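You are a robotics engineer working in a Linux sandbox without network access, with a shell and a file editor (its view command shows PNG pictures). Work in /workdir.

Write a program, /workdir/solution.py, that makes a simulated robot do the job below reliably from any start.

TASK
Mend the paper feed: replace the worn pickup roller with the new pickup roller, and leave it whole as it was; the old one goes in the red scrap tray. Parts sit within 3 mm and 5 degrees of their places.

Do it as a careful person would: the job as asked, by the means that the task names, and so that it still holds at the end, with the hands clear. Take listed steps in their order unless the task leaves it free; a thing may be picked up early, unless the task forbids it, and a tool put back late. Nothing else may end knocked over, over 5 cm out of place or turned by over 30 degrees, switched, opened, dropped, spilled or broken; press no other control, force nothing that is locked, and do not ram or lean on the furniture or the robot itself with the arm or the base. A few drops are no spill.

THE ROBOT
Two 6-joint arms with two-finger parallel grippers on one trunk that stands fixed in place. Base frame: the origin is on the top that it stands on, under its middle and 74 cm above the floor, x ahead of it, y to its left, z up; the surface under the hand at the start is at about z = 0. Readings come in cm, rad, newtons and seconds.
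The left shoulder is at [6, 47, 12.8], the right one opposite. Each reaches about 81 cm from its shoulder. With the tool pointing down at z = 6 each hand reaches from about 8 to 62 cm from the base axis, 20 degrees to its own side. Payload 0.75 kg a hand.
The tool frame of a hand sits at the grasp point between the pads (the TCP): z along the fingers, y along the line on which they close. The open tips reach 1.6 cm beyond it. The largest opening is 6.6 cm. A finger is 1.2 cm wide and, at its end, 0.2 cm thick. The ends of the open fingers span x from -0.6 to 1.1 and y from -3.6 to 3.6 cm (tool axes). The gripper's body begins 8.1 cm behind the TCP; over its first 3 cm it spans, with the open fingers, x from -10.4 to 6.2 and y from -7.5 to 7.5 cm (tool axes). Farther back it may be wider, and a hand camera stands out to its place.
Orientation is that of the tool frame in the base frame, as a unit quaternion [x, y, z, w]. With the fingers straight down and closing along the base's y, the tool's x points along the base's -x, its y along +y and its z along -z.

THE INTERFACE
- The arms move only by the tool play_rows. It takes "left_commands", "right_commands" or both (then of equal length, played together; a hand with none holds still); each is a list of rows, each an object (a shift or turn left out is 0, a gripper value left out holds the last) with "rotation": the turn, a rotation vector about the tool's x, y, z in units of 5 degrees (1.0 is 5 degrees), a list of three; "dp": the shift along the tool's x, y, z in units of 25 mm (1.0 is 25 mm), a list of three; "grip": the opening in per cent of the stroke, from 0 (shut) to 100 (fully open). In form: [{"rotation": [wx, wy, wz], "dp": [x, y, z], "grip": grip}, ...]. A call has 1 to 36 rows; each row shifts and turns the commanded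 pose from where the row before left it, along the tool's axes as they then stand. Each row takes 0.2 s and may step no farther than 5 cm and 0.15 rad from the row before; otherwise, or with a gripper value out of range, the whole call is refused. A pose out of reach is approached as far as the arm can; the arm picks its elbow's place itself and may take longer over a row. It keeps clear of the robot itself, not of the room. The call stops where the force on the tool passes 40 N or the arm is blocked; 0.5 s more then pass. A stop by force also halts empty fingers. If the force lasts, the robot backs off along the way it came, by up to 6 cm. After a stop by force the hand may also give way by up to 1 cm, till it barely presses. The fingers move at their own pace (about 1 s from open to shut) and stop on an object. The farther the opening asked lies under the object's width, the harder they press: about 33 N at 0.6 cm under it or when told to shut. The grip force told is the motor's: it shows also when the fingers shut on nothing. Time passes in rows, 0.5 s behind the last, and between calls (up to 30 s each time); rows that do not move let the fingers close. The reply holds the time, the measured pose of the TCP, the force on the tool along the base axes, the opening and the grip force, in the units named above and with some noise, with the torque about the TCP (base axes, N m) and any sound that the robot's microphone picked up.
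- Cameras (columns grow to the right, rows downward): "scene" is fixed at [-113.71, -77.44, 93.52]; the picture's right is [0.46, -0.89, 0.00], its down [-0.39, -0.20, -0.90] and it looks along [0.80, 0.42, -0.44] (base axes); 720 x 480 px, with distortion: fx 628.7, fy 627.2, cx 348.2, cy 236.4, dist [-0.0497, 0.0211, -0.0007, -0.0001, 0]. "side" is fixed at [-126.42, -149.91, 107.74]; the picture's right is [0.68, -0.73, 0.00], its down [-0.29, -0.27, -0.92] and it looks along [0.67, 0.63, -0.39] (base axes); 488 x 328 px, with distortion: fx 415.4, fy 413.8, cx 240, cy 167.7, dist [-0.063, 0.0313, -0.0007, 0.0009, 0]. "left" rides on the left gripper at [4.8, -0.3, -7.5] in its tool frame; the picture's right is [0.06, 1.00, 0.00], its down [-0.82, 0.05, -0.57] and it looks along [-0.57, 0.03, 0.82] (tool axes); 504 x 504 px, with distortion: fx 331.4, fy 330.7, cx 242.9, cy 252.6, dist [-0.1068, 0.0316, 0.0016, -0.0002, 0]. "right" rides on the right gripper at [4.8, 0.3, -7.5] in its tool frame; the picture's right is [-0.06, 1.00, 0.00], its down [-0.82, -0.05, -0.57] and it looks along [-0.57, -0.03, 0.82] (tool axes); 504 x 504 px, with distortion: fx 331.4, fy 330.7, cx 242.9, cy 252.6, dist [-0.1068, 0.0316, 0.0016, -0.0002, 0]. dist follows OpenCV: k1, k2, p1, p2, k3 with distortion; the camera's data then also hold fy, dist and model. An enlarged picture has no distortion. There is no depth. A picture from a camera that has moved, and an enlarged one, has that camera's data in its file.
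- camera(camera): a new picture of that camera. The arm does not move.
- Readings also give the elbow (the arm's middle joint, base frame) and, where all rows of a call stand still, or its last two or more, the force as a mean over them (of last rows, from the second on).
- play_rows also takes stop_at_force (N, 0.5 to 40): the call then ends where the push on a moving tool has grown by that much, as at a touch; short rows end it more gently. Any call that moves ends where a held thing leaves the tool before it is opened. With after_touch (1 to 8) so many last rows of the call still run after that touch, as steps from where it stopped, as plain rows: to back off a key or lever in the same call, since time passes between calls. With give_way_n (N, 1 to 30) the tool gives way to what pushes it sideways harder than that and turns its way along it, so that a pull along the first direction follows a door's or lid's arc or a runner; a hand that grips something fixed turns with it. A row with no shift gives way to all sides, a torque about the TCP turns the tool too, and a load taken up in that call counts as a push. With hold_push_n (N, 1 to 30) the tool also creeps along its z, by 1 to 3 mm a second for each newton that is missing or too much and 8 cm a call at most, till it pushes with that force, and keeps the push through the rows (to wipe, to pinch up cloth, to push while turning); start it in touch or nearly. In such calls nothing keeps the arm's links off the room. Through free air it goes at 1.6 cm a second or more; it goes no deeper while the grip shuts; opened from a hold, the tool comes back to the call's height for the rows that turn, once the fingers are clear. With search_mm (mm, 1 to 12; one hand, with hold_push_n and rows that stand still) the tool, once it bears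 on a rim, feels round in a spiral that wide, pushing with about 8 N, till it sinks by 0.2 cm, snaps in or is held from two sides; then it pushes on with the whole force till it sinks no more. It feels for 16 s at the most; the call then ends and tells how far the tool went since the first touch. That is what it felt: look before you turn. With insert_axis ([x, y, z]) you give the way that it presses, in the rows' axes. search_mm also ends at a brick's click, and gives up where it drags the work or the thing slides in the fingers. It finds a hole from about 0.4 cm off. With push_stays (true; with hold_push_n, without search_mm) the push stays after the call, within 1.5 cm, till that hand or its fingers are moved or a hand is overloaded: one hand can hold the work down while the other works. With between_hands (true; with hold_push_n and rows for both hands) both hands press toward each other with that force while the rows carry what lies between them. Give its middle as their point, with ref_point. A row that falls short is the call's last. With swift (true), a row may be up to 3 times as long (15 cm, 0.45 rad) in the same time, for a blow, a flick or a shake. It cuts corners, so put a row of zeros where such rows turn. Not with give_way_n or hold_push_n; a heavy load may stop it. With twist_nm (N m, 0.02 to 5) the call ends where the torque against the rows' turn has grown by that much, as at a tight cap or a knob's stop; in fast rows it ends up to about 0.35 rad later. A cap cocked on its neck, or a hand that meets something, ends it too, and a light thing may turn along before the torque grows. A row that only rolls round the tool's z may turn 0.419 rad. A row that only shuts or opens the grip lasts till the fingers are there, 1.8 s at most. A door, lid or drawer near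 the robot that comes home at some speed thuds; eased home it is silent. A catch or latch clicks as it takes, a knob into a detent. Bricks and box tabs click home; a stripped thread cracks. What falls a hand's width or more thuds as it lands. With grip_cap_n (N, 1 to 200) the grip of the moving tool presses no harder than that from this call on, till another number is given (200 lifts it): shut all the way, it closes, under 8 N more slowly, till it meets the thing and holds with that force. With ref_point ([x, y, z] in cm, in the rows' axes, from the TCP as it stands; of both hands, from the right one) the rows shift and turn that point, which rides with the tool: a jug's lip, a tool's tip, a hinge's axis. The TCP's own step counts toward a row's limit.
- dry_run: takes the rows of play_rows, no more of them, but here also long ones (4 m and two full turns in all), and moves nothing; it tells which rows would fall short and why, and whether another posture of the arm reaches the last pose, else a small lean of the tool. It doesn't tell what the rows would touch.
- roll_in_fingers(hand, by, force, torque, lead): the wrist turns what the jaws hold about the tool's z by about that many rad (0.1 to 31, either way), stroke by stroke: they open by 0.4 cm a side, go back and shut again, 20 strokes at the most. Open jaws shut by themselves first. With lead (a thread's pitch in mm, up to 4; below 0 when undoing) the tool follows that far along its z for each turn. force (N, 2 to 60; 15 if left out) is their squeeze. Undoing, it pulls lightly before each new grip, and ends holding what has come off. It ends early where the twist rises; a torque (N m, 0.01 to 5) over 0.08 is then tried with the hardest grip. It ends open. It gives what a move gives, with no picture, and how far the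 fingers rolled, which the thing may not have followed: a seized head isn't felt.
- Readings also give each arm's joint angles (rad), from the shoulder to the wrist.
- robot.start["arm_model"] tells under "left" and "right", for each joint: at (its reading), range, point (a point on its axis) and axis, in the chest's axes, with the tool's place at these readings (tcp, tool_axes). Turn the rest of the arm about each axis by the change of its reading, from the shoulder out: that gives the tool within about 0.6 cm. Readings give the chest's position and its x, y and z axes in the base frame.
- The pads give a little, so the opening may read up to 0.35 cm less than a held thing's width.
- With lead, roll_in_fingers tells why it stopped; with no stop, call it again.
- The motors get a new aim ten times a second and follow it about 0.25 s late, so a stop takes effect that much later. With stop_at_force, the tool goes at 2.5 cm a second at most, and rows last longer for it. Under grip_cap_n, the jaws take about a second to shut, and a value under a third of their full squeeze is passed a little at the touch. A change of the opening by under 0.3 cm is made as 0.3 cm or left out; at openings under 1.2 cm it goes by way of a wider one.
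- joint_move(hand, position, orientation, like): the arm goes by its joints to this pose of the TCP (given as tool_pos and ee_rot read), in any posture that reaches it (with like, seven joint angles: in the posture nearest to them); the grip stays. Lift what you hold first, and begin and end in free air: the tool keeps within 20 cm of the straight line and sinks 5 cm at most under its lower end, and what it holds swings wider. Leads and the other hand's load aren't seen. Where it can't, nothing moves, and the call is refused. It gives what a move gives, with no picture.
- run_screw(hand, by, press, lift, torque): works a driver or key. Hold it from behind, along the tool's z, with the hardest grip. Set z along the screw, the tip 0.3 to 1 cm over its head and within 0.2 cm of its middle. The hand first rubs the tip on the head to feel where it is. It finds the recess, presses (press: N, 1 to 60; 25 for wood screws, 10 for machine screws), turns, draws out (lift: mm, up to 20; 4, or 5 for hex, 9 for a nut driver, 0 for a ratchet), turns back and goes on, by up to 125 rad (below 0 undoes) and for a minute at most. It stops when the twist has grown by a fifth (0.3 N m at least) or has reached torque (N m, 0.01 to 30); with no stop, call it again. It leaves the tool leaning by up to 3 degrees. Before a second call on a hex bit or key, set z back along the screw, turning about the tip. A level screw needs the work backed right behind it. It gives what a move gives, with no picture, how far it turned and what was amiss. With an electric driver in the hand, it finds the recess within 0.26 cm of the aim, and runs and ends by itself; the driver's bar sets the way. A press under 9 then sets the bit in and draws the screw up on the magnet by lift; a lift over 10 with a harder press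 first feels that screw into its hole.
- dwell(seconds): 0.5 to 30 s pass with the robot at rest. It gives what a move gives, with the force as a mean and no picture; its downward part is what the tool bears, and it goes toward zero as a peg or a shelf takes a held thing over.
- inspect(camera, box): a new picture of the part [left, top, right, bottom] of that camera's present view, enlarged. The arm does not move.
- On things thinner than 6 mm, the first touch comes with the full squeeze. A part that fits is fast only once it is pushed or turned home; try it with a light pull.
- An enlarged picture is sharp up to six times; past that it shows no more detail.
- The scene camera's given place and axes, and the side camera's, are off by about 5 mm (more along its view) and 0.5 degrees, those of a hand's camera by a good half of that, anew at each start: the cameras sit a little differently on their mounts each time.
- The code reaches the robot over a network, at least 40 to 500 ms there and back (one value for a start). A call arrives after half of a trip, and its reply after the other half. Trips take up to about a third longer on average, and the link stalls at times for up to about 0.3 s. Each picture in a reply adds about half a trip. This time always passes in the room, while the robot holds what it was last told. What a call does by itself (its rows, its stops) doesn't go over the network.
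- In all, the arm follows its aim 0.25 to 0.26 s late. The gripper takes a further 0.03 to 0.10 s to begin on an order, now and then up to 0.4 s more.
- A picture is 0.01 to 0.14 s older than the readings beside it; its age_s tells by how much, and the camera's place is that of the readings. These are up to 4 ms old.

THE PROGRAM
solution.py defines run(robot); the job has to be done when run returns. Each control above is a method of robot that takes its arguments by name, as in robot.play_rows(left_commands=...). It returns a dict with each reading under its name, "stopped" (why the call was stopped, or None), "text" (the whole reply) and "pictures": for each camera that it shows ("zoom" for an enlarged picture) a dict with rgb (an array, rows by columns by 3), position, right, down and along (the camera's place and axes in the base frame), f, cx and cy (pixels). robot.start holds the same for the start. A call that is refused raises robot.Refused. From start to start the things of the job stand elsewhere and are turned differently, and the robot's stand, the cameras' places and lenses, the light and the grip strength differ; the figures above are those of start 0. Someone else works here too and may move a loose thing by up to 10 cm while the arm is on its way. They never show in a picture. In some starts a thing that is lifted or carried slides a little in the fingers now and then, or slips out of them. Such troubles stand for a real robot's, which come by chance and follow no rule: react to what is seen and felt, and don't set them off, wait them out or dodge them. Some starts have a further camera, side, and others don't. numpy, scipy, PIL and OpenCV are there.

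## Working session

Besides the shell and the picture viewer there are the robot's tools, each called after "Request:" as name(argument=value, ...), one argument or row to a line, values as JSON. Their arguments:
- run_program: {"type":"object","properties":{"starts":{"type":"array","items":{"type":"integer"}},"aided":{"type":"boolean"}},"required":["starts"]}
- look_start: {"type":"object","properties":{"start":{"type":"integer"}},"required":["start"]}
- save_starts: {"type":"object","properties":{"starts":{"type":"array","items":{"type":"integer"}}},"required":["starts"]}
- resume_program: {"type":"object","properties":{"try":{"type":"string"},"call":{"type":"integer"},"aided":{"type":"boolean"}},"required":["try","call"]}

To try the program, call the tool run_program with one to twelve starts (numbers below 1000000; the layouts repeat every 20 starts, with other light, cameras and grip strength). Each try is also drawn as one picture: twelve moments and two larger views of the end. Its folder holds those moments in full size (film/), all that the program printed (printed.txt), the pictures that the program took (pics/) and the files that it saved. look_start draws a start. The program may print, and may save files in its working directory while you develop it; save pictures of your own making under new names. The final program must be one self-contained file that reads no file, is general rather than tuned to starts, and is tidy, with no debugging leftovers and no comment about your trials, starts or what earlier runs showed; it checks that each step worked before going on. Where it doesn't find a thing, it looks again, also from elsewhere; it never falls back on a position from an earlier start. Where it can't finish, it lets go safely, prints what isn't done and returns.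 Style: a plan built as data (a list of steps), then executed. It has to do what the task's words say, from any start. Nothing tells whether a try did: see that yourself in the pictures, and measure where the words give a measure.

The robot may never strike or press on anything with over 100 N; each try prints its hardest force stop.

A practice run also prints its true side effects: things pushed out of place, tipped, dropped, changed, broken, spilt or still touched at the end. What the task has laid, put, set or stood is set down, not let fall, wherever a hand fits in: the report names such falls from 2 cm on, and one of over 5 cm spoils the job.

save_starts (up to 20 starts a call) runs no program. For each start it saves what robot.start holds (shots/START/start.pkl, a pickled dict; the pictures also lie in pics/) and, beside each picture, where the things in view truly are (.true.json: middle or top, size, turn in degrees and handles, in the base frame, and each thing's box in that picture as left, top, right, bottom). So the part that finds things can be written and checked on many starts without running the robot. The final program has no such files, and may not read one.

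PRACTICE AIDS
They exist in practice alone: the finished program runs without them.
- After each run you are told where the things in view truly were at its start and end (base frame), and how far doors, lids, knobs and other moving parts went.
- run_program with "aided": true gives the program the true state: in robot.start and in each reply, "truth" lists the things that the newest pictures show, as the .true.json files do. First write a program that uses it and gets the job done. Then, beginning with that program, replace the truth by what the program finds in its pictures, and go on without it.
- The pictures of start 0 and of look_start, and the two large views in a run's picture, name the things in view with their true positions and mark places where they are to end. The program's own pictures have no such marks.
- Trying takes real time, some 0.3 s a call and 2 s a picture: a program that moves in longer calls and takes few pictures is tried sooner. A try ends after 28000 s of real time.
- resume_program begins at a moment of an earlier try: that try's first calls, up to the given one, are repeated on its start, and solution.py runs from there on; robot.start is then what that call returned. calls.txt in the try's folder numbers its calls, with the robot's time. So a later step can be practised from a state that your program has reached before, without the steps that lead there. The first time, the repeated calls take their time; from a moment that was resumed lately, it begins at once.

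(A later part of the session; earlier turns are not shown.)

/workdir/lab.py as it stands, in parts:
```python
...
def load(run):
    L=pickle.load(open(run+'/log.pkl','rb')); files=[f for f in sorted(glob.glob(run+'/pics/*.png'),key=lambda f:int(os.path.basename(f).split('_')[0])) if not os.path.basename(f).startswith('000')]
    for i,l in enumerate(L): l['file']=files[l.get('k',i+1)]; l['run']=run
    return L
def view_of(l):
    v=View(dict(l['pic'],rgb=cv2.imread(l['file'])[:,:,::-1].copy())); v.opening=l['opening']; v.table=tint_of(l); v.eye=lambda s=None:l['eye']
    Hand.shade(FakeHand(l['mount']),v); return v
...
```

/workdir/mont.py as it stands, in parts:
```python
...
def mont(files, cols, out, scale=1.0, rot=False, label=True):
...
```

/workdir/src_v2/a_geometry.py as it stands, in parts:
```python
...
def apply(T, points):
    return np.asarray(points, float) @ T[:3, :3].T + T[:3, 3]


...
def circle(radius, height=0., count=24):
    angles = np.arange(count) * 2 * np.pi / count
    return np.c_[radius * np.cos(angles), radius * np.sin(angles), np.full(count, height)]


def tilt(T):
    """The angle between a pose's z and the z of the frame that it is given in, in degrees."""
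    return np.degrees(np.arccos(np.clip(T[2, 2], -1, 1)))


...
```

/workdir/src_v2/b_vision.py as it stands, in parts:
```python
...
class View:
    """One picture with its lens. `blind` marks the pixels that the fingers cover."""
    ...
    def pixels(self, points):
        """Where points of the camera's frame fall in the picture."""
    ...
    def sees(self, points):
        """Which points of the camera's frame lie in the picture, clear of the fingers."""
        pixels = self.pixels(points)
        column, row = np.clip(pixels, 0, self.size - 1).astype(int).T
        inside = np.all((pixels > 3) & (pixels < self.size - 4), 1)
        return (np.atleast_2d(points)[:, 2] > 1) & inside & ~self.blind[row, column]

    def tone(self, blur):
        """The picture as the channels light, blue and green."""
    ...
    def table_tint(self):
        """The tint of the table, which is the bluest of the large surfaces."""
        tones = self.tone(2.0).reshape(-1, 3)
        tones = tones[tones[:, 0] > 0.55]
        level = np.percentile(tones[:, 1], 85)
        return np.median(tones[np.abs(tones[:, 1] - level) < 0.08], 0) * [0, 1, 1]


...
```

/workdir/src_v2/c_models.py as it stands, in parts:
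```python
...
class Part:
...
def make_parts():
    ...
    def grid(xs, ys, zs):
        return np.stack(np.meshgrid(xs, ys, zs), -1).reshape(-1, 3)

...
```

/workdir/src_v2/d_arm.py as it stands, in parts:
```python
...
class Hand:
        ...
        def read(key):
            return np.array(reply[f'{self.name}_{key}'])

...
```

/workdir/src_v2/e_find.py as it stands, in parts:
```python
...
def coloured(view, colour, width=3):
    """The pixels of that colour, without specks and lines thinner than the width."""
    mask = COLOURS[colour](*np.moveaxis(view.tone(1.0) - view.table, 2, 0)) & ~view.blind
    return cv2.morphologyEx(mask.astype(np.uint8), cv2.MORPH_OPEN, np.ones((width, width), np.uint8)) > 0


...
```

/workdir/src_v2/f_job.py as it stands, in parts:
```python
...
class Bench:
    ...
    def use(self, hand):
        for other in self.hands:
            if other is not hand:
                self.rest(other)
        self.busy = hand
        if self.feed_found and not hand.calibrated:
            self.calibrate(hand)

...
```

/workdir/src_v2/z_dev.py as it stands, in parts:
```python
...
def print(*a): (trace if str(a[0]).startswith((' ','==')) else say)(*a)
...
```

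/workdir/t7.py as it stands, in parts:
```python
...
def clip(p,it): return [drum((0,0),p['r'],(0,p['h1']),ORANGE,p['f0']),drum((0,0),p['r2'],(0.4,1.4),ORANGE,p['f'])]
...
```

```bash
cd /workdir && sed -n 331,700p src/f_job.py && cat src/g_run.py src/z_dev.py
```

```text
        if on_side(place):
            yaw += (np.degrees(heading(place)) - yaw + 90) % 180 - 90
        rotation, tips = pointing_down(yaw, lean), apply(place, part.hold * UP)
        if lean or tumbled(place):
            waist, angle = apply(place, part.waist), np.radians(abs(lean))
            room_below = waist[2] - part.foot(place)[2] - 0.2 - PAD_WIDTH / 2 * np.sin(angle)
            tips = waist + min(0.8, room_below / np.cos(angle)) * rotation[:, 2]
        return pose(rotation, tips - rotation @ PADS)

    def best_yaw(self, hand, part, place, leans=(0,)):
        """The yaw that leaves the hand most room at this place, at all these leans, and that room."""
        points, changes, options = hand_points(2 * part.radius + 1.4), range(0, 181, 15), []
        if on_side(place):
            along = (np.degrees(heading(place)) - self.work_yaw(hand)) * hand.side % 180
            changes = [change for change in (along - 180, along, along + 180) if -60 < change < 200]
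        for change in changes:
            yaw = self.work_yaw(hand) + change * hand.side
            grasps = [self.grasp_pose(part, place, yaw, lean) for lean in leans]
            room = min(self.clearance(apply(grasp, points), part) for grasp in grasps)
            if any(leans) and room > 0:
                room = min(room, *(hand.spare(raised(grasp, up)) - 1.5 for grasp in grasps for up in (0, 6)))
            options.append((min(room, 1.5) - abs(change) / 400, yaw, room))
        return max(options)[1:]

    def over_shaft(self, hand, height=OVER_SHAFT):
        rotation = pointing_down(self.work_yaw(hand))
        return pose(rotation, apply(self.feed, height * UP) - PAD_MIDDLE * rotation[:, 0])

    def take_off_shaft(self, hand, part):
        hand.grip(2 * part.radius + 1.4)
        self.travel(hand, self.over_shaft(hand))
        self.see_feed(hand)
        if not hand.descend(self.grasp_pose(part, self.on_shaft(part), self.work_yaw(hand))):
            raise Mishap(f'something is in the way of the {part.name}')
        hand.take(part, self.on_shaft(part))
        hand.rise_to(hand.height + SHAFT_TOP + 1.3 - part.seat)
        self.see_load(hand)
        hand.rise_to(hand.height + SHAFT_TOP + 1 - (hand.pose @ hand.grasp)[2, 3])

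    def take_up(self, hand, part, to_turn):
        """Take a loose part, unless it has been moved. One that is to be turned over is taken from a slant."""
        yaw, room = self.best_yaw(hand, part, part.place, (-part.lean, part.lean)) if to_turn else (0, 0)
        lean = part.lean if part.place[:3, 2] @ pointing_down(yaw)[:, 0] < -0.5 else -part.lean
        if room < 0.6 or part.where != 'table':
            yaw, lean = self.best_yaw(hand, part, part.place)[0], 0

        def over(height):
            """The grasp, raised till the fingertips are that far above the part."""
            grasp = self.grasp_pose(part, part.place, yaw, lean)
            return raised(grasp, part.summit + height - apply(grasp, PADS)[2])

        hand.grip(2 * part.radius + 1.8)
        self.travel(hand, over(3))
        if self.see_near(hand, part) > 1.2:
            return
        hand.descend(over(0.8))
        if self.see_near(hand, part) > 0.5:
            hand.rise_to(hand.height + 2)
            return
        grasp = self.grasp_pose(part, part.place, yaw, lean)
        if not hand.descend(grasp) and hand.height > grasp[2, 3] + 0.4:
            raise Mishap(f'something is in the way of the {part.name}')
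        hand.take(part, part.place)
        hand.rise_to(hand.height + 2)
        self.see_load(hand)

    # setting down

    def carrying(self, hand, spot, yaw, lean=0.):
        """The tool's pose that rests the held part on this spot; without a lean, squarely."""
        rotation = pointing_down(yaw, lean)
        place = hand.load.settled(pose(rotation) @ hand.grasp, spot)
        if not lean:
            return place @ inv(hand.grasp)
        return pose(rotation, apply(place, hand.load.middle) - rotation @ apply(hand.grasp, hand.load.middle))

    def best_lean(self, hand):
        """The lean at which the held part, let go, comes to rest nearest to upright."""
        def cost(lean):
            quarters = tilt(pose(pointing_down(0, lean)) @ hand.grasp) / 90
            off = abs(quarters - round(quarters))
            return off > 0.28, round(quarters), off

        return min((0, -hand.load.lean, hand.load.lean), key=cost)

    def let_go(self, hand, where):
        hand.ease()
        part = hand.release(where)
        hand.grip(2 * part.radius + 1.3)
        hand.rise_to(max(part.summit, SHAFT_TOP if where == 'shaft' else 0) + TIP + 2)

    def set_down(self, hand, spot, where, yaw, lean=0.):
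        part = hand.load
        self.see_load(hand)
        goal = self.carrying(hand, spot, yaw, lean)
        if not hand.descend(raised(goal, 1), hand.grasp[:3, 3], push=8) and hand.height > goal[2, 3] + 1.6:
            raise Mishap(f'something is in the way under the {part.name}')
        if hand.press(goal[2, 3] - 1.5, push=6, step=0.2):
            raise Mishap(f'the {part.name} meets nothing to stand on')
        self.let_go(hand, where)
        if lean or tumbled(part.place):
            self.see_how_it_lies(part)
        else:
            self.see_near(hand, part)

    def put_on_table(self, hand, takers=(), to_turn=False):
        """Set the load down where the takers reach it too, or where there is room to turn it over."""
        part, lean, taken = hand.load, self.best_lean(hand), []
        leans = (lean, -part.lean, part.lean) if to_turn and (lean or tumbled(UPSIDE_DOWN @ hand.grasp)) else (lean,)
        for _ in range(4):
            spot, yaw = self.free_spot(part, [hand] if any(leans) else [hand, *takers], leans, taken)
            self.travel(hand, raised(self.carrying(hand, spot, yaw, lean), HOVER))
            view = hand.look()
            patch = spot + np.vstack([circle(radius) for radius in np.arange(0.5, part.radius + 1.6, 0.5)])
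            if np.mean(sample(view, 'table', apply(inv(view.eye()), patch), self.in_the_way(hand, view)) < 0) < 0.1:
                break
            taken.append(spot)
        self.set_down(hand, spot, 'table', yaw, lean)

    def put_in_tray(self, hand):
        yaw = self.work_yaw(hand)
        for height in (11, 5, 5, 5, 5):
            expected = self.tray[:3, 3]
            self.travel(hand, self.within_reach(hand, raised(self.carrying(hand, expected, yaw), height)))
            if not self.spot_tray(hand, hand.look(), 0.15):
                self.tray = None
                raise Mishap('the scrap tray is not where it was')
            if height < 6 and norm(self.tray[:3, 3] - expected) < 1.3:
                return self.set_down(hand, self.tray[:3, 3] + TRAY_FLOOR * UP, 'tray', yaw)
        raise Mishap('the scrap tray does not stay in one place')

    def put_on_shaft(self, hand):
        part, yaw = hand.load, self.work_yaw(hand)
        turned = rotvec(inv(self.feed) @ self.carrying(hand, self.feed[:3, 3], yaw) @ hand.grasp)[2]
        yaw -= np.clip(np.degrees(turned), -part.leeway, part.leeway)

        def at(height):
            return self.carrying(hand, self.feed[:3, 3] + height * UP, yaw)

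        def press_to(height, push, step):
            return hand.press(at(height)[2, 3], push, step)

        def entered():
            return (hand.pose @ hand.grasp)[2, 3] < SHAFT_TOP - 0.45

        self.travel(hand, at(SHAFT_TOP + 3))
        for _ in range(5):
            self.see_feed(hand)
            self.see_load(hand)
            if not hand.secure:
                raise Mishap(f'the {part.name} does not sit well in the fingers')
            hand.descend(at(SHAFT_TOP - 0.1), hand.grasp[:3, 3], step=0.3, push=6)
            if not press_to(SHAFT_TOP - 0.5, 6, 0.2):
                hand.feel_for_hole()
            if entered():
                if not press_to(part.seat + 0.8, 8, 0.5):
                    hand.feel_for_hole()
                    press_to(part.seat + 0.8, 8, 0.5)
                press_to(part.seat - 0.4, 6, 0.25)
                self.see_load(hand)
            if entered():
                return self.let_go(hand, 'shaft')
            hand.rise_to(at(SHAFT_TOP + 2.5)[2, 3])
        hand.secure = False
        raise Mishap(f'the {part.name} does not go onto the shaft')

    def press_home(self, hand, part):
        """Check that the part is down on its seat, and press it there with the fingertips where it is not."""
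        snaps = part.name == 'clip'
        for presses, push in enumerate((22, 30, None) if snaps else (8, 14, None)):
            proud = self.see_on_shaft(hand, part)
            if proud is None:
                part.where = 'lost'
                raise Mishap(f'the {part.name} is not seen on the shaft')
            if proud < 0.3 and (not snaps or 'snap' in hand.heard or presses == 2 and proud < 0.04):
                return
            if push is None:
                raise Mishap(f'the {part.name} does not go home')
            hand.grip(0 if snaps else 1.2)
            top = self.over_shaft(hand, part.seat + part.height + TIP)
            hand.rise_to(OVER_SHAFT + 0.8)
            hand.descend(raised(top, 0.4), step=0.4, push=8)
            hand.press(top[2, 3] - 0.6, push, 0.15, until='snap' if snaps else None)
            hand.ease()
            hand.rise_to(OVER_SHAFT)
            hand.grip(2 * part.radius + 1.3)

    # whole moves

    def reach(self, hand, part, place):
        """How much reach the hand has to spare for handling the part at this place."""
        return hand.spare(raised(self.grasp_pose(part, place, self.work_yaw(hand)), 3))

    def able_hands(self, part, where):
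        """The hands that can handle the part there, the one with the most reach to spare first."""
        if where == 'shaft':
            place = self.on_shaft(part, SHAFT_TOP - 1.5)
        else:
            place = part.place if where == part.where else self.tray
        spare = {hand: self.reach(hand, part, place) for hand in self.hands}
        hands = sorted(self.hands, key=spare.get, reverse=True)
        return [hand for hand in hands if hand is hands[0] or spare[hand] > 2.5]

    def free_spot(self, part, hands, leans, taken):
        """A clear spot on the table near the feed where these hands have reach and room, and the first one's yaw there.

        Where room is short, the first of the leans has to do.
        """
        spots = [np.array([x, y, 0.]) for x in range(11, 42, 2) for y in range(-34, 35, 2)]
        spots.sort(key=lambda spot: norm(spot - apply(self.feed, [-6, 0, 0])))
        for gap, leans in ((4.5, leans), (3, leans), (1.5, leans), (1.5, leans[:1])):
            for spot in spots:
                place = pose(position=spot)
                if (all(norm(spot - other) > gap + 4 for other in taken)
                        and self.clearance(spot + circle(part.radius, 1), part) > gap
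                        and all(self.reach(hand, part, place) > 3.5 for hand in hands)):
                    yaws, rooms = zip(*(self.best_yaw(hand, part, place, leans) for hand in hands))
                    if min(rooms) > 1.2:
                        return spot, yaws[0]
        raise Mishap(f'there is no room to set the {part.name} down')

    def move(self, part, where):
        """Bring the part one leg nearer to its destination.

        It goes by way of the table where no hand reaches both ends, and where it has to be turned or held afresh.
        """
        if where == 'tray' and self.tray is None:
            self.find_tray()
        givers = self.able_hands(part, 'shaft' if where == 'table' else where)
        if part.where != 'hand':
            takers = self.able_hands(part, part.where)
            hand = next((hand for hand in givers if hand in takers), takers[0])
            self.use(hand)
            if part.where == 'shaft':
                self.take_off_shaft(hand, part)
            else:
                self.take_up(hand, part, where == 'shaft' and tumbled(part.place))
        if part.where == 'hand':
            hand = next(hand for hand in self.hands if hand.load is part)
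            self.use(hand)
            if where == 'table' or hand not in givers or where == 'shaft' and not hand.secure:
                self.put_on_table(hand, givers[:1], where == 'shaft')
            elif where == 'tray':
                self.put_in_tray(hand)
            else:
                self.put_on_shaft(hand)

    def bring(self, name, where):
        part = self.parts[name]
        for _ in range(10):
            if part.where != where:
                self.move(part, where)
        if part.where != where:
            raise RuntimeError(f'the {name} does not get to the {where}')
        if where == 'shaft':
            self.press_home(self.busy, part)

    def lift_clear(self, hand):
        if hand.height < OVER_SHAFT:
            if hand.load is None and hand.opening < FULL_OPENING - 1:
                hand.grip(hand.opening + 1)
            hand.rise_to(OVER_SHAFT + 1)

    def recover(self):
        """Lift the hands clear and find afresh whatever has got lost."""
        for hand in self.hands:
            self.lift_clear(hand)
        for part in self.parts.values():
            if part.where == 'lost' and part.place is not None:
                self.find_again(part)

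    def find_again(self, part):
        self.busy.grip(FULL_OPENING)
        if self.away(part, self.feed[:3, 3]) < 2.5:
            hand = self.use_any(self.able_hands(part, 'shaft'))
            self.travel(hand, self.over_shaft(hand))
            if self.see_on_shaft(hand, part) is not None:
                part.where = 'shaft'
                return
        if not self.spot_part(self.busy, self.busy.look(), part):
            self.find_part(part.name)
        self.see_how_it_lies(part)

    def withdraw(self):
        """Put down whatever is still held, and take the hands away."""
        for hand in self.hands:
            if hand.load is not None:
                self.lift_clear(hand)
                self.put_on_table(hand)
        for hand in self.hands:
            self.lift_clear(hand)
            self.rest(hand)


# ---------------------------------------------------------------- the plan

PLAN = [
    ('find the paper feed', Job.find_feed),
    ('find the leaflet, to keep clear of it', Job.find_leaflet),
    ('find the new roller', Job.find_part, 'new roller'),
    ('find the scrap tray', Job.find_tray),
    ('take the clip off', Job.bring, 'clip', 'table'),
    ('take the gear off', Job.bring, 'gear', 'table'),
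    ('put the worn roller in the scrap tray', Job.bring, 'worn roller', 'tray'),
    ('fit the new roller', Job.bring, 'new roller', 'shaft'),
    ('put the gear back', Job.bring, 'gear', 'shaft'),
    ('put the clip back and press it home', Job.bring, 'clip', 'shaft'),
    ('take the hands away', Job.withdraw),
]
ATTEMPTS = 5


def carry_out(job, title, action, *arguments):
    """Do one step, with a fresh look after each mishap. True if it is done."""
    for attempt in range(ATTEMPTS):
        try:
            if attempt:
                job.recover()
            action(job, *arguments)
            return True
        except (Mishap, job.robot.Refused) as trouble:
            print(f'{title}: {trouble}')
        except Exception as failure:
            print(f'{title}: {failure}; giving up')
            break
    return False


def run(robot):
    job = Job(robot)
    for number, step in enumerate(PLAN):
        if not carry_out(job, *step):
            carry_out(job, 'let go safely', Job.withdraw)
            print('Not done: ' + '; '.join(title for title, *_ in PLAN[number:]) + '.')
            return
    print('The paper feed is mended.')
# ---- development hooks
import pickle, traceback, time as _time
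np.set_printoptions(suppress=True,linewidth=220,precision=2)
import builtins
def trace(*a): builtins.print(*a,file=open('trace.txt','a'))
def say(*a): builtins.print('#%s'%LAST.get('n'),*a,traceback.format_exc() if 'giving up' in str(a) else ''); trace('SAY',*a)
def print(*a): (trace if str(a[0]).startswith((' ','==')) else say)(*a)
TRUTH={}; FEED_TRUE=[]; LOG=[]; JOB=[]; LAST={}
class Spy:
    def __init__(s,robot):
        s.r=robot; s.Refused=robot.Refused; s.start=robot.start; s.n=0; s.take(robot.start)
    def take(s,rep):
        LAST['rep']=rep
        LAST['truth']={t['name']:t for t in rep.get('truth') or []}
        TRUTH.update(LAST['truth'])
        if not FEED_TRUE and 'brake roller' in TRUTH: FEED_TRUE.append(np.round(np.array(TRUTH['brake roller']['centre'][:2])+[0,3.2],1))
        if rep.get('pictures'): LAST['pic']=next(iter(rep['pictures'].values())); LAST['k']=LAST.get('k',-2)+1
        if 'time' in rep: LAST['time']=rep['time']
    def __getattr__(s,k):
        def f(**kw):
            s.n+=1; LAST['n']=s.n
            rep=getattr(s.r,k)(**kw); s.take(rep); open('texts.txt','a').write('#%d %s\n'%(s.n,rep['text'].split('truth')[0].replace('\n',' | '))); return rep
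        return f
def _wrap(cls,name,after=None,before=None):
    f=getattr(cls,name) if isinstance(cls,type) else cls[name]
    def g(*a,**k):
        if before: before(*a,**k)
        r=f(*a,**k)
        if after: after(r,*a,**k)
        return r
    if isinstance(cls,type): setattr(cls,name,g)
    else: cls[name]=g
def _played(rep,h,rows,**k):
    rep=LAST['rep']
    U=inv(h.calibration.feed()); s=''
    if h.load is not None: s='part %s'%apply(U@h.pose@h.grasp,[0,0,0])
    extra=[v for kk,v in rep.items() if ('sound' in kk or 'heard' in kk) and v]
    print('  #%d %.1f %s n%d'%(LAST['n'],rep['time'],h.name[0],len(rows)),apply(U,h.pose[:3,3]),s,'lag',h.reading[:3,3]-h.command[:3,3],'F',h.force,'w',h.opening,rep['stopped'] or '',extra or '', k or '')
_wrap(Hand,'play',_played)
def _looked(v,h,*a,**k):
    v.truth=LAST['truth']; job=JOB[0]
    v.rec=dict(n=LAST['n'],k=LAST['k'],pic=LAST['pic'],eye=v.eye(),mount=h.mount(),opening=h.opening,hand=h.name,truth=v.truth,feed=job.feed,load=h.load and h.load.name,grasp=h.grasp,where={p.name:p.where for p in job.parts.values()},fits=[])
    LOG.append(v.rec)
_wrap(Hand,'look',_looked)
def _tracked(fit,view,solids,T,spread,reach,*a,**k):
    if not hasattr(view,'rec') or spread[3]==0.1 and solids is not FEED: return
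    who='feed' if solids is FEED else next((p.name for p in JOB[0].parts.values() if p.solids[0] is solids[0]),'other')
    view.rec['fits'].append((who,fit.pose,fit.share)); d=twist(inv(T)@fit.pose); s=''
    if who in NAMES:
        W=view.eye()@fit.pose; t=view.truth.get(NAMES[who]); off=np.r_[JOB[0].feed[:2,3]-np.array(FEED_TRUE[0]),0] if FEED_TRUE else 0
        s='world %s tilt %.1f head %.0f n %d'%(apply(W,JOB[0].parts[who].height/2*UP)-off,tilt(W),np.degrees(heading(W)),fit.count)+(' true %s tilt %s yaw %s'%(t['centre'],t['tilt'],t['yaw']) if t else '')
    print('  #%d fit %s share %.2f moved'%(view.rec['n'],who,fit.share),d[:3],np.degrees(d[3:]),s)
_wrap(globals(),'track',_tracked)
_wrap(Calibration,'update',lambda r,c,*a,**k:r or print('     update refused'))
_wrap(Job,'__init__',lambda r,j,*a:JOB.append(j))
for _n in ('take_off_shaft','take_up','set_down','put_on_shaft','put_in_tray','calibrate','let_go','travel'):
    _wrap(Job,_n,before=lambda j,h,*a,_n=_n,**k:print(' --',_n,h.name))
_wrap(Hand,'go',before=lambda h,*G,**k:[h.aim(g) is None and print('     no aim',h.name,g[:3,3],np.degrees(h.yaw(g)),'spare',h.chain.spare(g),h.joints) for g in G])
for _n in ('descend','press','rise_to'):
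    _wrap(Hand,_n,before=lambda h,*a,_n=_n,**k:print('  -',_n))
_wrap(Job,'see_load',lambda r,j,h,*a,**k:print('     grasp',h.grasp[:3,3],np.degrees(np.arcsin(h.grasp[:2,2])),h.secure,'tilt %.1f'%tilt(h.pose@h.grasp)))
_wrap(globals(),'find_tray',lambda r,v,*a:print('     tray',r[0][:2,3]-(JOB[0].feed[:2,3]-FEED_TRUE[0] if FEED_TRUE else 0),np.degrees(rotvec(r[0])[2]).round(),'share %.2f'%r[1],'true',[TRUTH.get('scrap tray',{}).get(k) for k in ('centre','yaw')]))
_wrap(globals(),'find_leaflet',lambda r,v,*a:print('     leaflet',r is not None and (r[:2,3],np.degrees(np.arctan2(-r[0,1],r[1,1])).round()),'true',[TRUTH.get('leaflet',{}).get(k) for k in ('centre','yaw')]))
_wrap(globals(),'painted',lambda r,v,p,*a:r or print('     not painted as',p.name))
_wrap(globals(),'carry_out',before=lambda j,t,*a:print('=======',t))
NAMES={'clip':'orange shaft clip','gear':'feed gear','worn roller':'worn pickup roller','new roller':'new pickup roller'}
_run=run
def run(robot):
    t=_time.process_time()
    try: _run(Spy(robot))
    except Exception: say(traceback.format_exc())
    finally:
        for l in LOG: l['pic']={k:v for k,v in l['pic'].items() if k!='rgb'}
        pickle.dump(LOG,open('log.pkl','wb')); print('cpu',_time.process_time()-t)
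```

```bash
cd /workdir && cat mont.py; ls runs/026_start80012/pics | grep png | tr '\n' ' '; python3 - <<'E'
import glob,cv2,numpy as np
fs=sorted(glob.glob('runs/026_start80012/pics/*.png'))
fs=fs[-28:]
ims=[]
for f in fs:
    im=cv2.resize(cv2.imread(f),(252,252))
    cv2.putText(im,f.split('/')[-1][:-4],(3,16),0,0.55,(0,255,255),2)
    ims.append(im)
while len(ims)%7: ims.append(np.zeros_like(ims[0]))
cv2.imwrite('v/m.png',np.vstack([np.hstack(ims[i:i+7]) for i in range(0,len(ims),7)]))
E
```

```text
import sys, cv2, numpy as np
def mont(files, cols, out, scale=1.0, rot=False, label=True):
    ims=[]
    for f in files:
        im=cv2.imread(f) if isinstance(f,str) else f
        if rot: im=im[::-1,::-1].copy()
        if scale!=1: im=cv2.resize(im,None,fx=scale,fy=scale,interpolation=cv2.INTER_CUBIC if scale>1 else cv2.INTER_AREA)
        if label and isinstance(f,str): cv2.putText(im,'/'.join(f.split('/')[-3:]).replace('pics/','')[-34:],(3,14),0,0.45,(0,255,255),1)
        ims.append(im)
    h=max(i.shape[0] for i in ims); w=max(i.shape[1] for i in ims)
    rows=(len(ims)+cols-1)//cols
    M=np.zeros((rows*h,cols*w,3),np.uint8)
    for k,i in enumerate(ims): M[(k//cols)*h:(k//cols)*h+i.shape[0],(k%cols)*w:(k%cols)*w+i.shape[1]]=i
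    cv2.imwrite(out,M)
if __name__=='__main__':
    mont(sys.argv[4:],int(sys.argv[2]),sys.argv[1],float(sys.argv[3]))
000_left.png 000_right.png 000_scene.png 000_side.png 004_right.png 007_right.png 009_right.png 015_right.png 016_right.png 017_zoom.png 018_right.png 022_right.png 033_zoom.png 035_right.png 036_zoom.png 054_right.png 055_zoom.png 059_right.png 071_zoom.png 074_right.png 075_zoom.png 094_right.png 095_zoom.png 099_right.png 112_zoom.png 115_right.png 117_right.png 118_zoom.png 137_right.png 138_zoom.png 141_right.png 143_zoom.png 147_right.png 148_zoom.png 159_zoom.png 162_right.png 163_zoom.png 191_zoom.png 197_right.png 198_zoom.png 201_right.png 202_zoom.png 203_right.png 204_zoom.png 208_right.png 209_zoom.png 211_right.png 212_zoom.png 216_right.png 217_zoom.png 218_right.png 219_zoom.png 222_right.png 223_zoom.png 226_right.png 227_zoom.png 229_right.png 230_zoom.png 232_right.png 233_zoom.png 237_right.png 238_zoom.png 243_right.png 244_zoom.png 251_zoom.png 254_right.png 255_zoom.png 276_right.png 277_zoom.png 279_right.png 280_zoom.png 283_right.png 284_zoom.png 287_right.png 288_zoom.png 295_right.png 296_zoom.png 304_right.png 305_zoom.png 311_right.png 312_zoom.png 320_right.png 321_zoom.png 327_right.png 328_zoom.png 
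```

View /workdir/v/m.png

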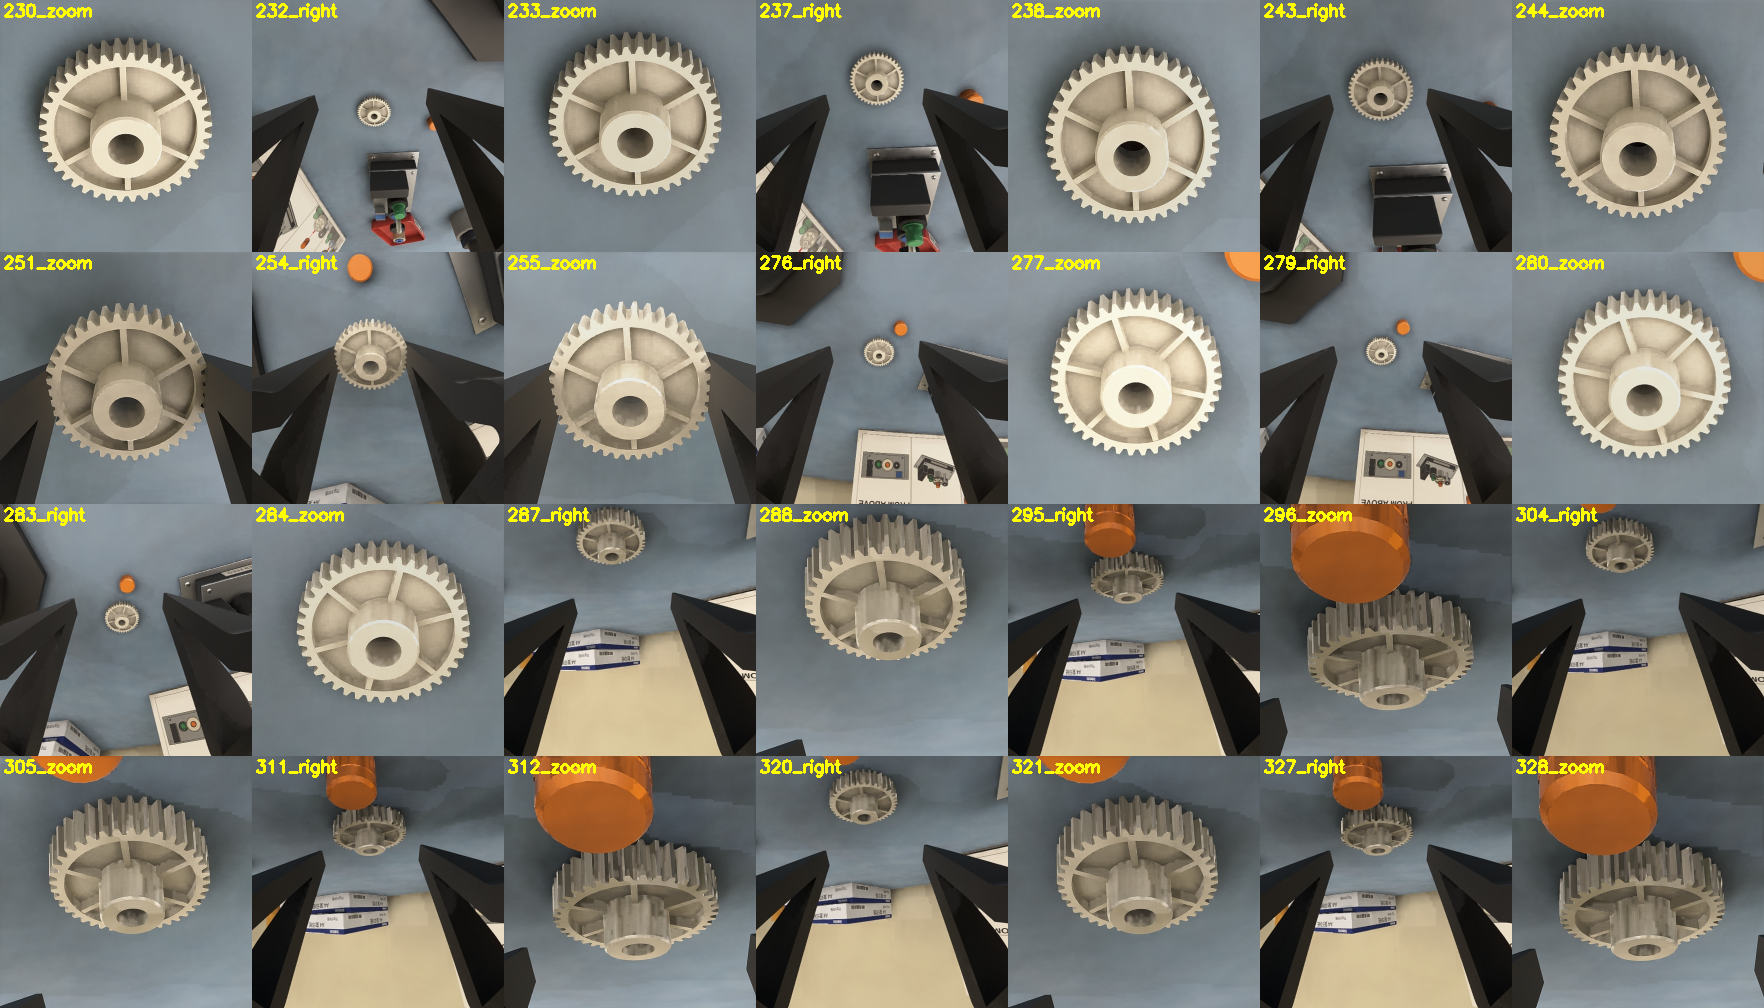

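```bash
cd /workdir && python3 - <<'E'
import glob,cv2,numpy as np
fs=sorted(glob.glob('runs/026_start80012/pics/*.png'))
fs=[f for f in fs if 191<=int(f.split('/')[-1][:3])<=233 or int(f.split('/')[-1][:3]) in (94,95)]
ims=[]
for f in fs:
    im=cv2.resize(cv2.imread(f),(280,280))
    cv2.putText(im,f.split('/')[-1][:-4],(3,16),0,0.55,(0,255,255),2)
    ims.append(im)
while len(ims)%6: ims.append(np.zeros_like(ims[0]))
cv2.imwrite('v/m.png',np.vstack([np.hstack(ims[i:i+6]) for i in range(0,len(ims),6)]))
E
cat lab.py; cat t25.py; cat sub.py
```

```text
import pickle,glob,os,sys
for f in ('a_geometry','b_vision','c_models','d_arm','e_find'):
    if os.path.exists(f'/workdir/src/{f}.py'): exec(compile(open(f'/workdir/src/{f}.py').read(),f,'exec'))
from mont import mont
np.set_printoptions(suppress=True,linewidth=220,precision=3)
NAMES={'clip':'orange shaft clip','gear':'feed gear','worn roller':'worn pickup roller','new roller':'new pickup roller'}
class FakeHand:
    def __init__(s,M): s.M=M
    def mount(s): return s.M
def load(run):
    L=pickle.load(open(run+'/log.pkl','rb')); files=[f for f in sorted(glob.glob(run+'/pics/*.png'),key=lambda f:int(os.path.basename(f).split('_')[0])) if not os.path.basename(f).startswith('000')]
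    for i,l in enumerate(L): l['file']=files[l.get('k',i+1)]; l['run']=run
    return L
def view_of(l):
    v=View(dict(l['pic'],rgb=cv2.imread(l['file'])[:,:,::-1].copy())); v.opening=l['opening']; v.table=tint_of(l); v.eye=lambda s=None:l['eye']
    Hand.shade(FakeHand(l['mount']),v); return v
def draw(v,solids,T,others=(),step=0.1,im=None):
    im=v.rgb[:,:,::-1].copy() if im is None else im
    P,uv,n,cue,ro=contour(v,solids,T,others,step)
    if len(P):
        off,q=find_edges(v,uv,n,cue,ro,3)
        for u,o,qq,r in zip(uv,off,q,ro): cv2.circle(im,tuple((u*16).astype(int)),16,(0,255,255) if abs(o)<1.5+r and qq>0 else (0,0,255),-1,cv2.LINE_AA,4)
    return im

_T={}
def tint_of(l):
    k=l['run'],l['hand']
    if k not in _T: _T[k]=View(dict(l['pic'],rgb=cv2.imread(f"{k[0]}/pics/000_{k[1]}.png")[:,:,::-1].copy())).table_tint()
    return _T[k]
from lab import *
parts=make_parts(); os.system('rm -f v/c*.png')
for k,a in enumerate(sys.argv[1:]):
    run,n=a.split(':'); l=next(l for l in load('runs/'+run) if l['n']==int(n))
    v=view_of(l); im=v.rgb[:,:,::-1].copy()
    F=[((2*s-1)*len(contour(v,parts[w].shape(v.eye()@T),T,(),0.1)[0]) if s else -1e9,w,T,s) for w,T,s in l['fits'] if w in parts]
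    if F:
        _,w,T,s=max(F,key=lambda f:f[0]); im=draw(v,parts[w].shape(v.eye()@T),T); cv2.putText(im,'%s %.2f'%(a[4:],s),(5,490),0,1,(255,255,255),2)
    cv2.imwrite('v/c%02d.png'%k,im)
os.system('python3 mont.py v/m.png 4 0.66 v/c??.png')
def sub(f,a,b):
    f='/workdir/src/'+f; s=open(f).read(); assert s.count(a)==1,(f,a,s.count(a)); open(f,'w').write(s.replace(a,b,1))
```

View /workdir/v/m.png

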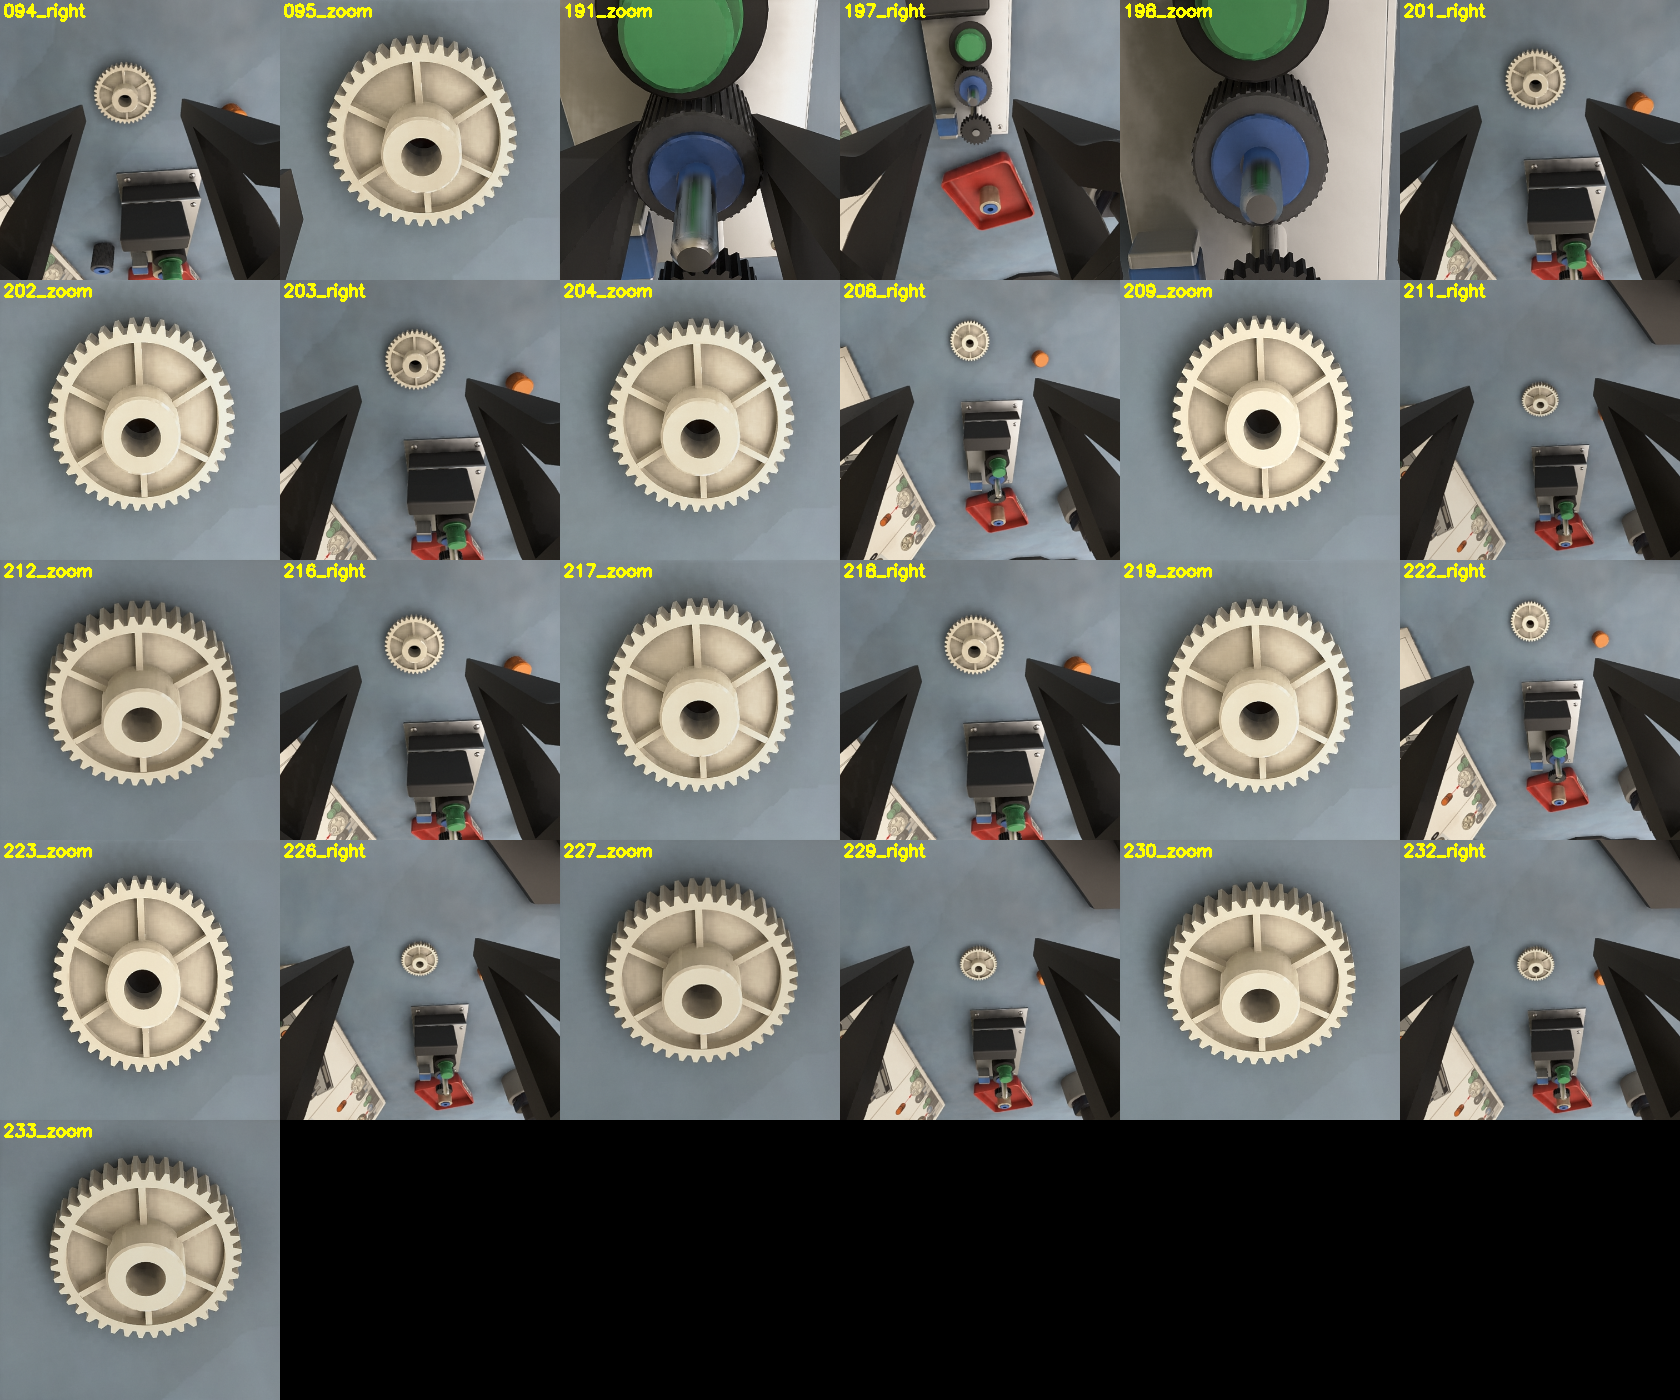

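```bash
cd /workdir && cat > t27.py <<'E'
from lab import *
import json
def tint(run,hand):
    j=json.load(open(f'{run}/pics/000_{hand}.json')); return View(dict(j,rgb=cv2.imread(f'{run}/pics/000_{hand}.png')[:,:,::-1].copy())).table_tint()
run='runs/026_start80012'
print(open(run+'/pics/202_zoom.json').read()[:600])
print(tint(run,'right'),tint(run,'left'))
T=tint(run,'right')
os.system('rm -f v/c*.png')
for k,n in enumerate(['095','202','204','209','212','217','227','238']):
    j=json.load(open(f'{run}/pics/{n}_zoom.json')); v=View(dict(j,rgb=cv2.imread(f'{run}/pics/{n}_zoom.png')[:,:,::-1].copy())); v.table=T
    m=coloured(v,'cream'); im=v.rgb[:,:,::-1].copy(); im[~m]=im[~m]//3
    t=v.tone(1.0)-T
    print(n,'table',t[20:60,20:60].mean((0,1)),t[-60:-20,-60:-20].mean((0,1)),'hub',t[278:282,195:205].mean((0,1)),'web',t[160:170,190:200].mean((0,1)))
    cv2.imwrite('v/c%02d.png'%k,im)
os.system('python3 mont.py v/m.png 4 0.66 v/c??.png')
E
python3 t27.py
```

```text
{"position": [21.85, -34.46, 13.89], "right": [-0.9976, -0.0098, -0.0676], "down": [-0.0457, 0.8305, 0.5552], "along": [0.0507, 0.557, -0.8289], "f": 1012.5, "cx": 251.5, "cy": 585.5, "age_s": 0.047}
[0.    0.137 0.023] [0.    0.125 0.02 ]
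095 table [ 1.018 -0.006  0.007] [ 1.237  0.008 -0.003] hub [ 1.653 -0.359  0.037] web [ 1.25  -0.47   0.033]
202 table [ 1.053 -0.007  0.006] [ 1.27   0.008 -0.009] hub [ 1.723 -0.333  0.038] web [ 1.343 -0.466  0.03 ]
204 table [ 1.042 -0.009  0.007] [ 1.254  0.008 -0.01 ] hub [ 1.704 -0.332  0.038] web [ 1.331 -0.465  0.031]
209 table [1.094 0.006 0.003] [ 1.22   0.008 -0.012] hub [ 1.825 -0.342  0.037] web [ 1.407 -0.456  0.027]
212 table [0.974 0.007 0.003] [1.086 0.003 0.001] hub [ 1.642 -0.351  0.034] web [ 1.288 -0.454  0.025]
217 table [ 1.045 -0.003  0.004] [ 1.242  0.008 -0.008] hub [ 1.679 -0.333  0.037] web [ 1.289 -0.467  0.031]
227 table [0.961 0.007 0.003] [1.072 0.004 0.   ] hub [ 1.623 -0.349  0.035] web [ 1.253 -0.454  0.027]
238 table [ 1.014 -0.009  0.003] [ 1.199  0.007 -0.013] hub [ 1.632 -0.346  0.037] web [ 1.223 -0.452  0.027]
```

View /workdir/v/m.png

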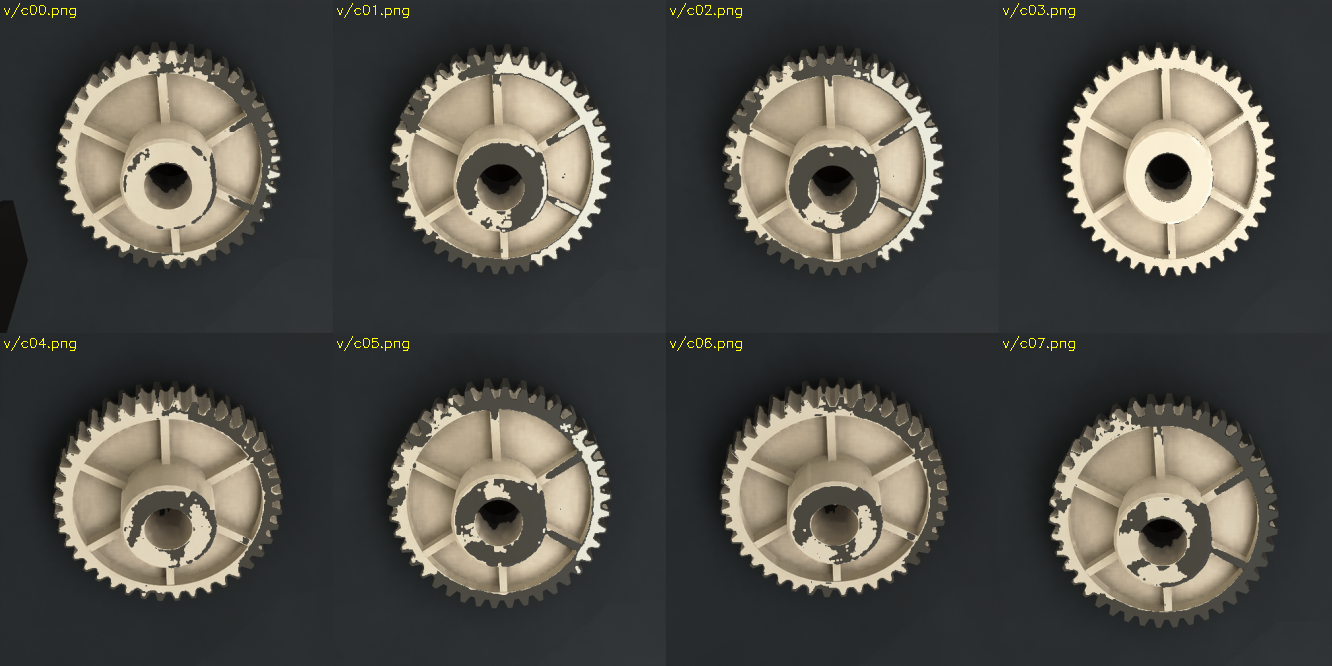

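```bash
cd /workdir && ls runs/*/log.pkl | awk -F/ '{print substr($2,1,3)}' | sort | uniq -c; ls shots | wc -l; nproc; cat > t28.py <<'E'
from lab import *
from multiprocessing import Pool
parts=make_parts()
def one(run):
    out=[]
    try: L=load(run)
    except Exception as e: return out
    for l in L:
        if 'zoom' not in l['file']: continue
        F=[(s,w,T) for w,T,s in l['fits'] if w in parts and s>0.75]
        if not F: continue
        s,w,T=max(F,key=lambda f:f[0]); p=parts[w]
        v=view_of(l); W=v.eye()@T
        if tilt(W)>20: continue
        t=v.tone(1.0)-v.table
        def at(P):
            P=apply(T,P); ok=v.sees(P)
            if ok.sum()<8: return np.full(3,np.nan)
            c,r=np.clip(v.pixels(P[ok]),0,v.size-1).astype(int).T
            return np.median(t[r,c],0)
        out.append((run,l['n'],l['hand'],w,l['where'][w],v.table,at(circle(*p.body[1:])),at(circle(0.62,p.height))))
    return out
runs=[os.path.dirname(f) for f in sorted(glob.glob('runs/*/log.pkl')) if int(f[5:8])>=12]
with Pool(4) as P: R=sum(P.map(one,runs),[])
pickle.dump(R,open('tones.pkl','wb')); print(len(R),len({r[0].split('start')[1] for r in R}))
E
time python3 t28.py
```

```text
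      1 003
      2 004
      1 005
      1 006
      2 007
      1 008
      1 009
      3 010
      4 011
      2 012
     10 013
      2 014
     12 015
     12 016
     12 017
     12 018
      2 019
      2 020
      3 021
      4 022
     12 023
     12 024
20
2
2496 69
real	0m29.973s
user	0m55.662s
sys	0m2.022s
```

```bash
cd /workdir && cat > t29.py <<'E'
import pickle,numpy as np
import matplotlib; matplotlib.use('Agg'); import matplotlib.pyplot as plt
R=pickle.load(open('tones.pkl','rb'))
fig,ax=plt.subplots(3,3,figsize=(17,14))
cols={'gear':'y','worn roller':'m','new roller':'k','clip':'r'}
for w,c in cols.items():
    S=[r for r in R if r[3]==w]
    tb=np.array([r[5] for r in S]); B=np.array([r[6] for r in S]); T=np.array([r[7] for r in S])
    ax[0,0].plot(B[:,1],B[:,0],'.',c=c,ms=3,label=w); ax[0,1].plot(T[:,1],T[:,0],'.',c=c,ms=3)
    ax[1,0].plot(B[:,1],tb[:,1],'.',c=c,ms=3); ax[1,1].plot(T[:,1],tb[:,1],'.',c=c,ms=3)
    ax[2,0].plot(B[:,1],B[:,2],'.',c=c,ms=3); ax[2,1].plot(T[:,1],T[:,2],'.',c=c,ms=3)
    ax[0,2].plot(tb[:,1],tb[:,2],'.')
    print(w,len(S)); 
    for nm,A in (('body',B),('top',T)):
        print(' ',nm,[np.round(np.nanpercentile(A[:,k],[0,1,5,50,95,99,100]),2).tolist() for k in range(3)])
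for a,t in zip(ax.ravel(),['body blue/light','top blue/light','table','body blue/table','top blue/table','','body blue/green','top blue/green','']): a.set_title(t); a.grid()
ax[0,0].legend(); plt.tight_layout(); plt.savefig('v/m.png',dpi=80)
E
python3 t29.py
```

```text
Traceback (most recent call last):
  File "/workdir/t29.py", line 2, in <module>
    import matplotlib; matplotlib.use('Agg'); import matplotlib.pyplot as plt
    ^^^^^^^^^^^^^^^^^
ModuleNotFoundError: No module named 'matplotlib'
```

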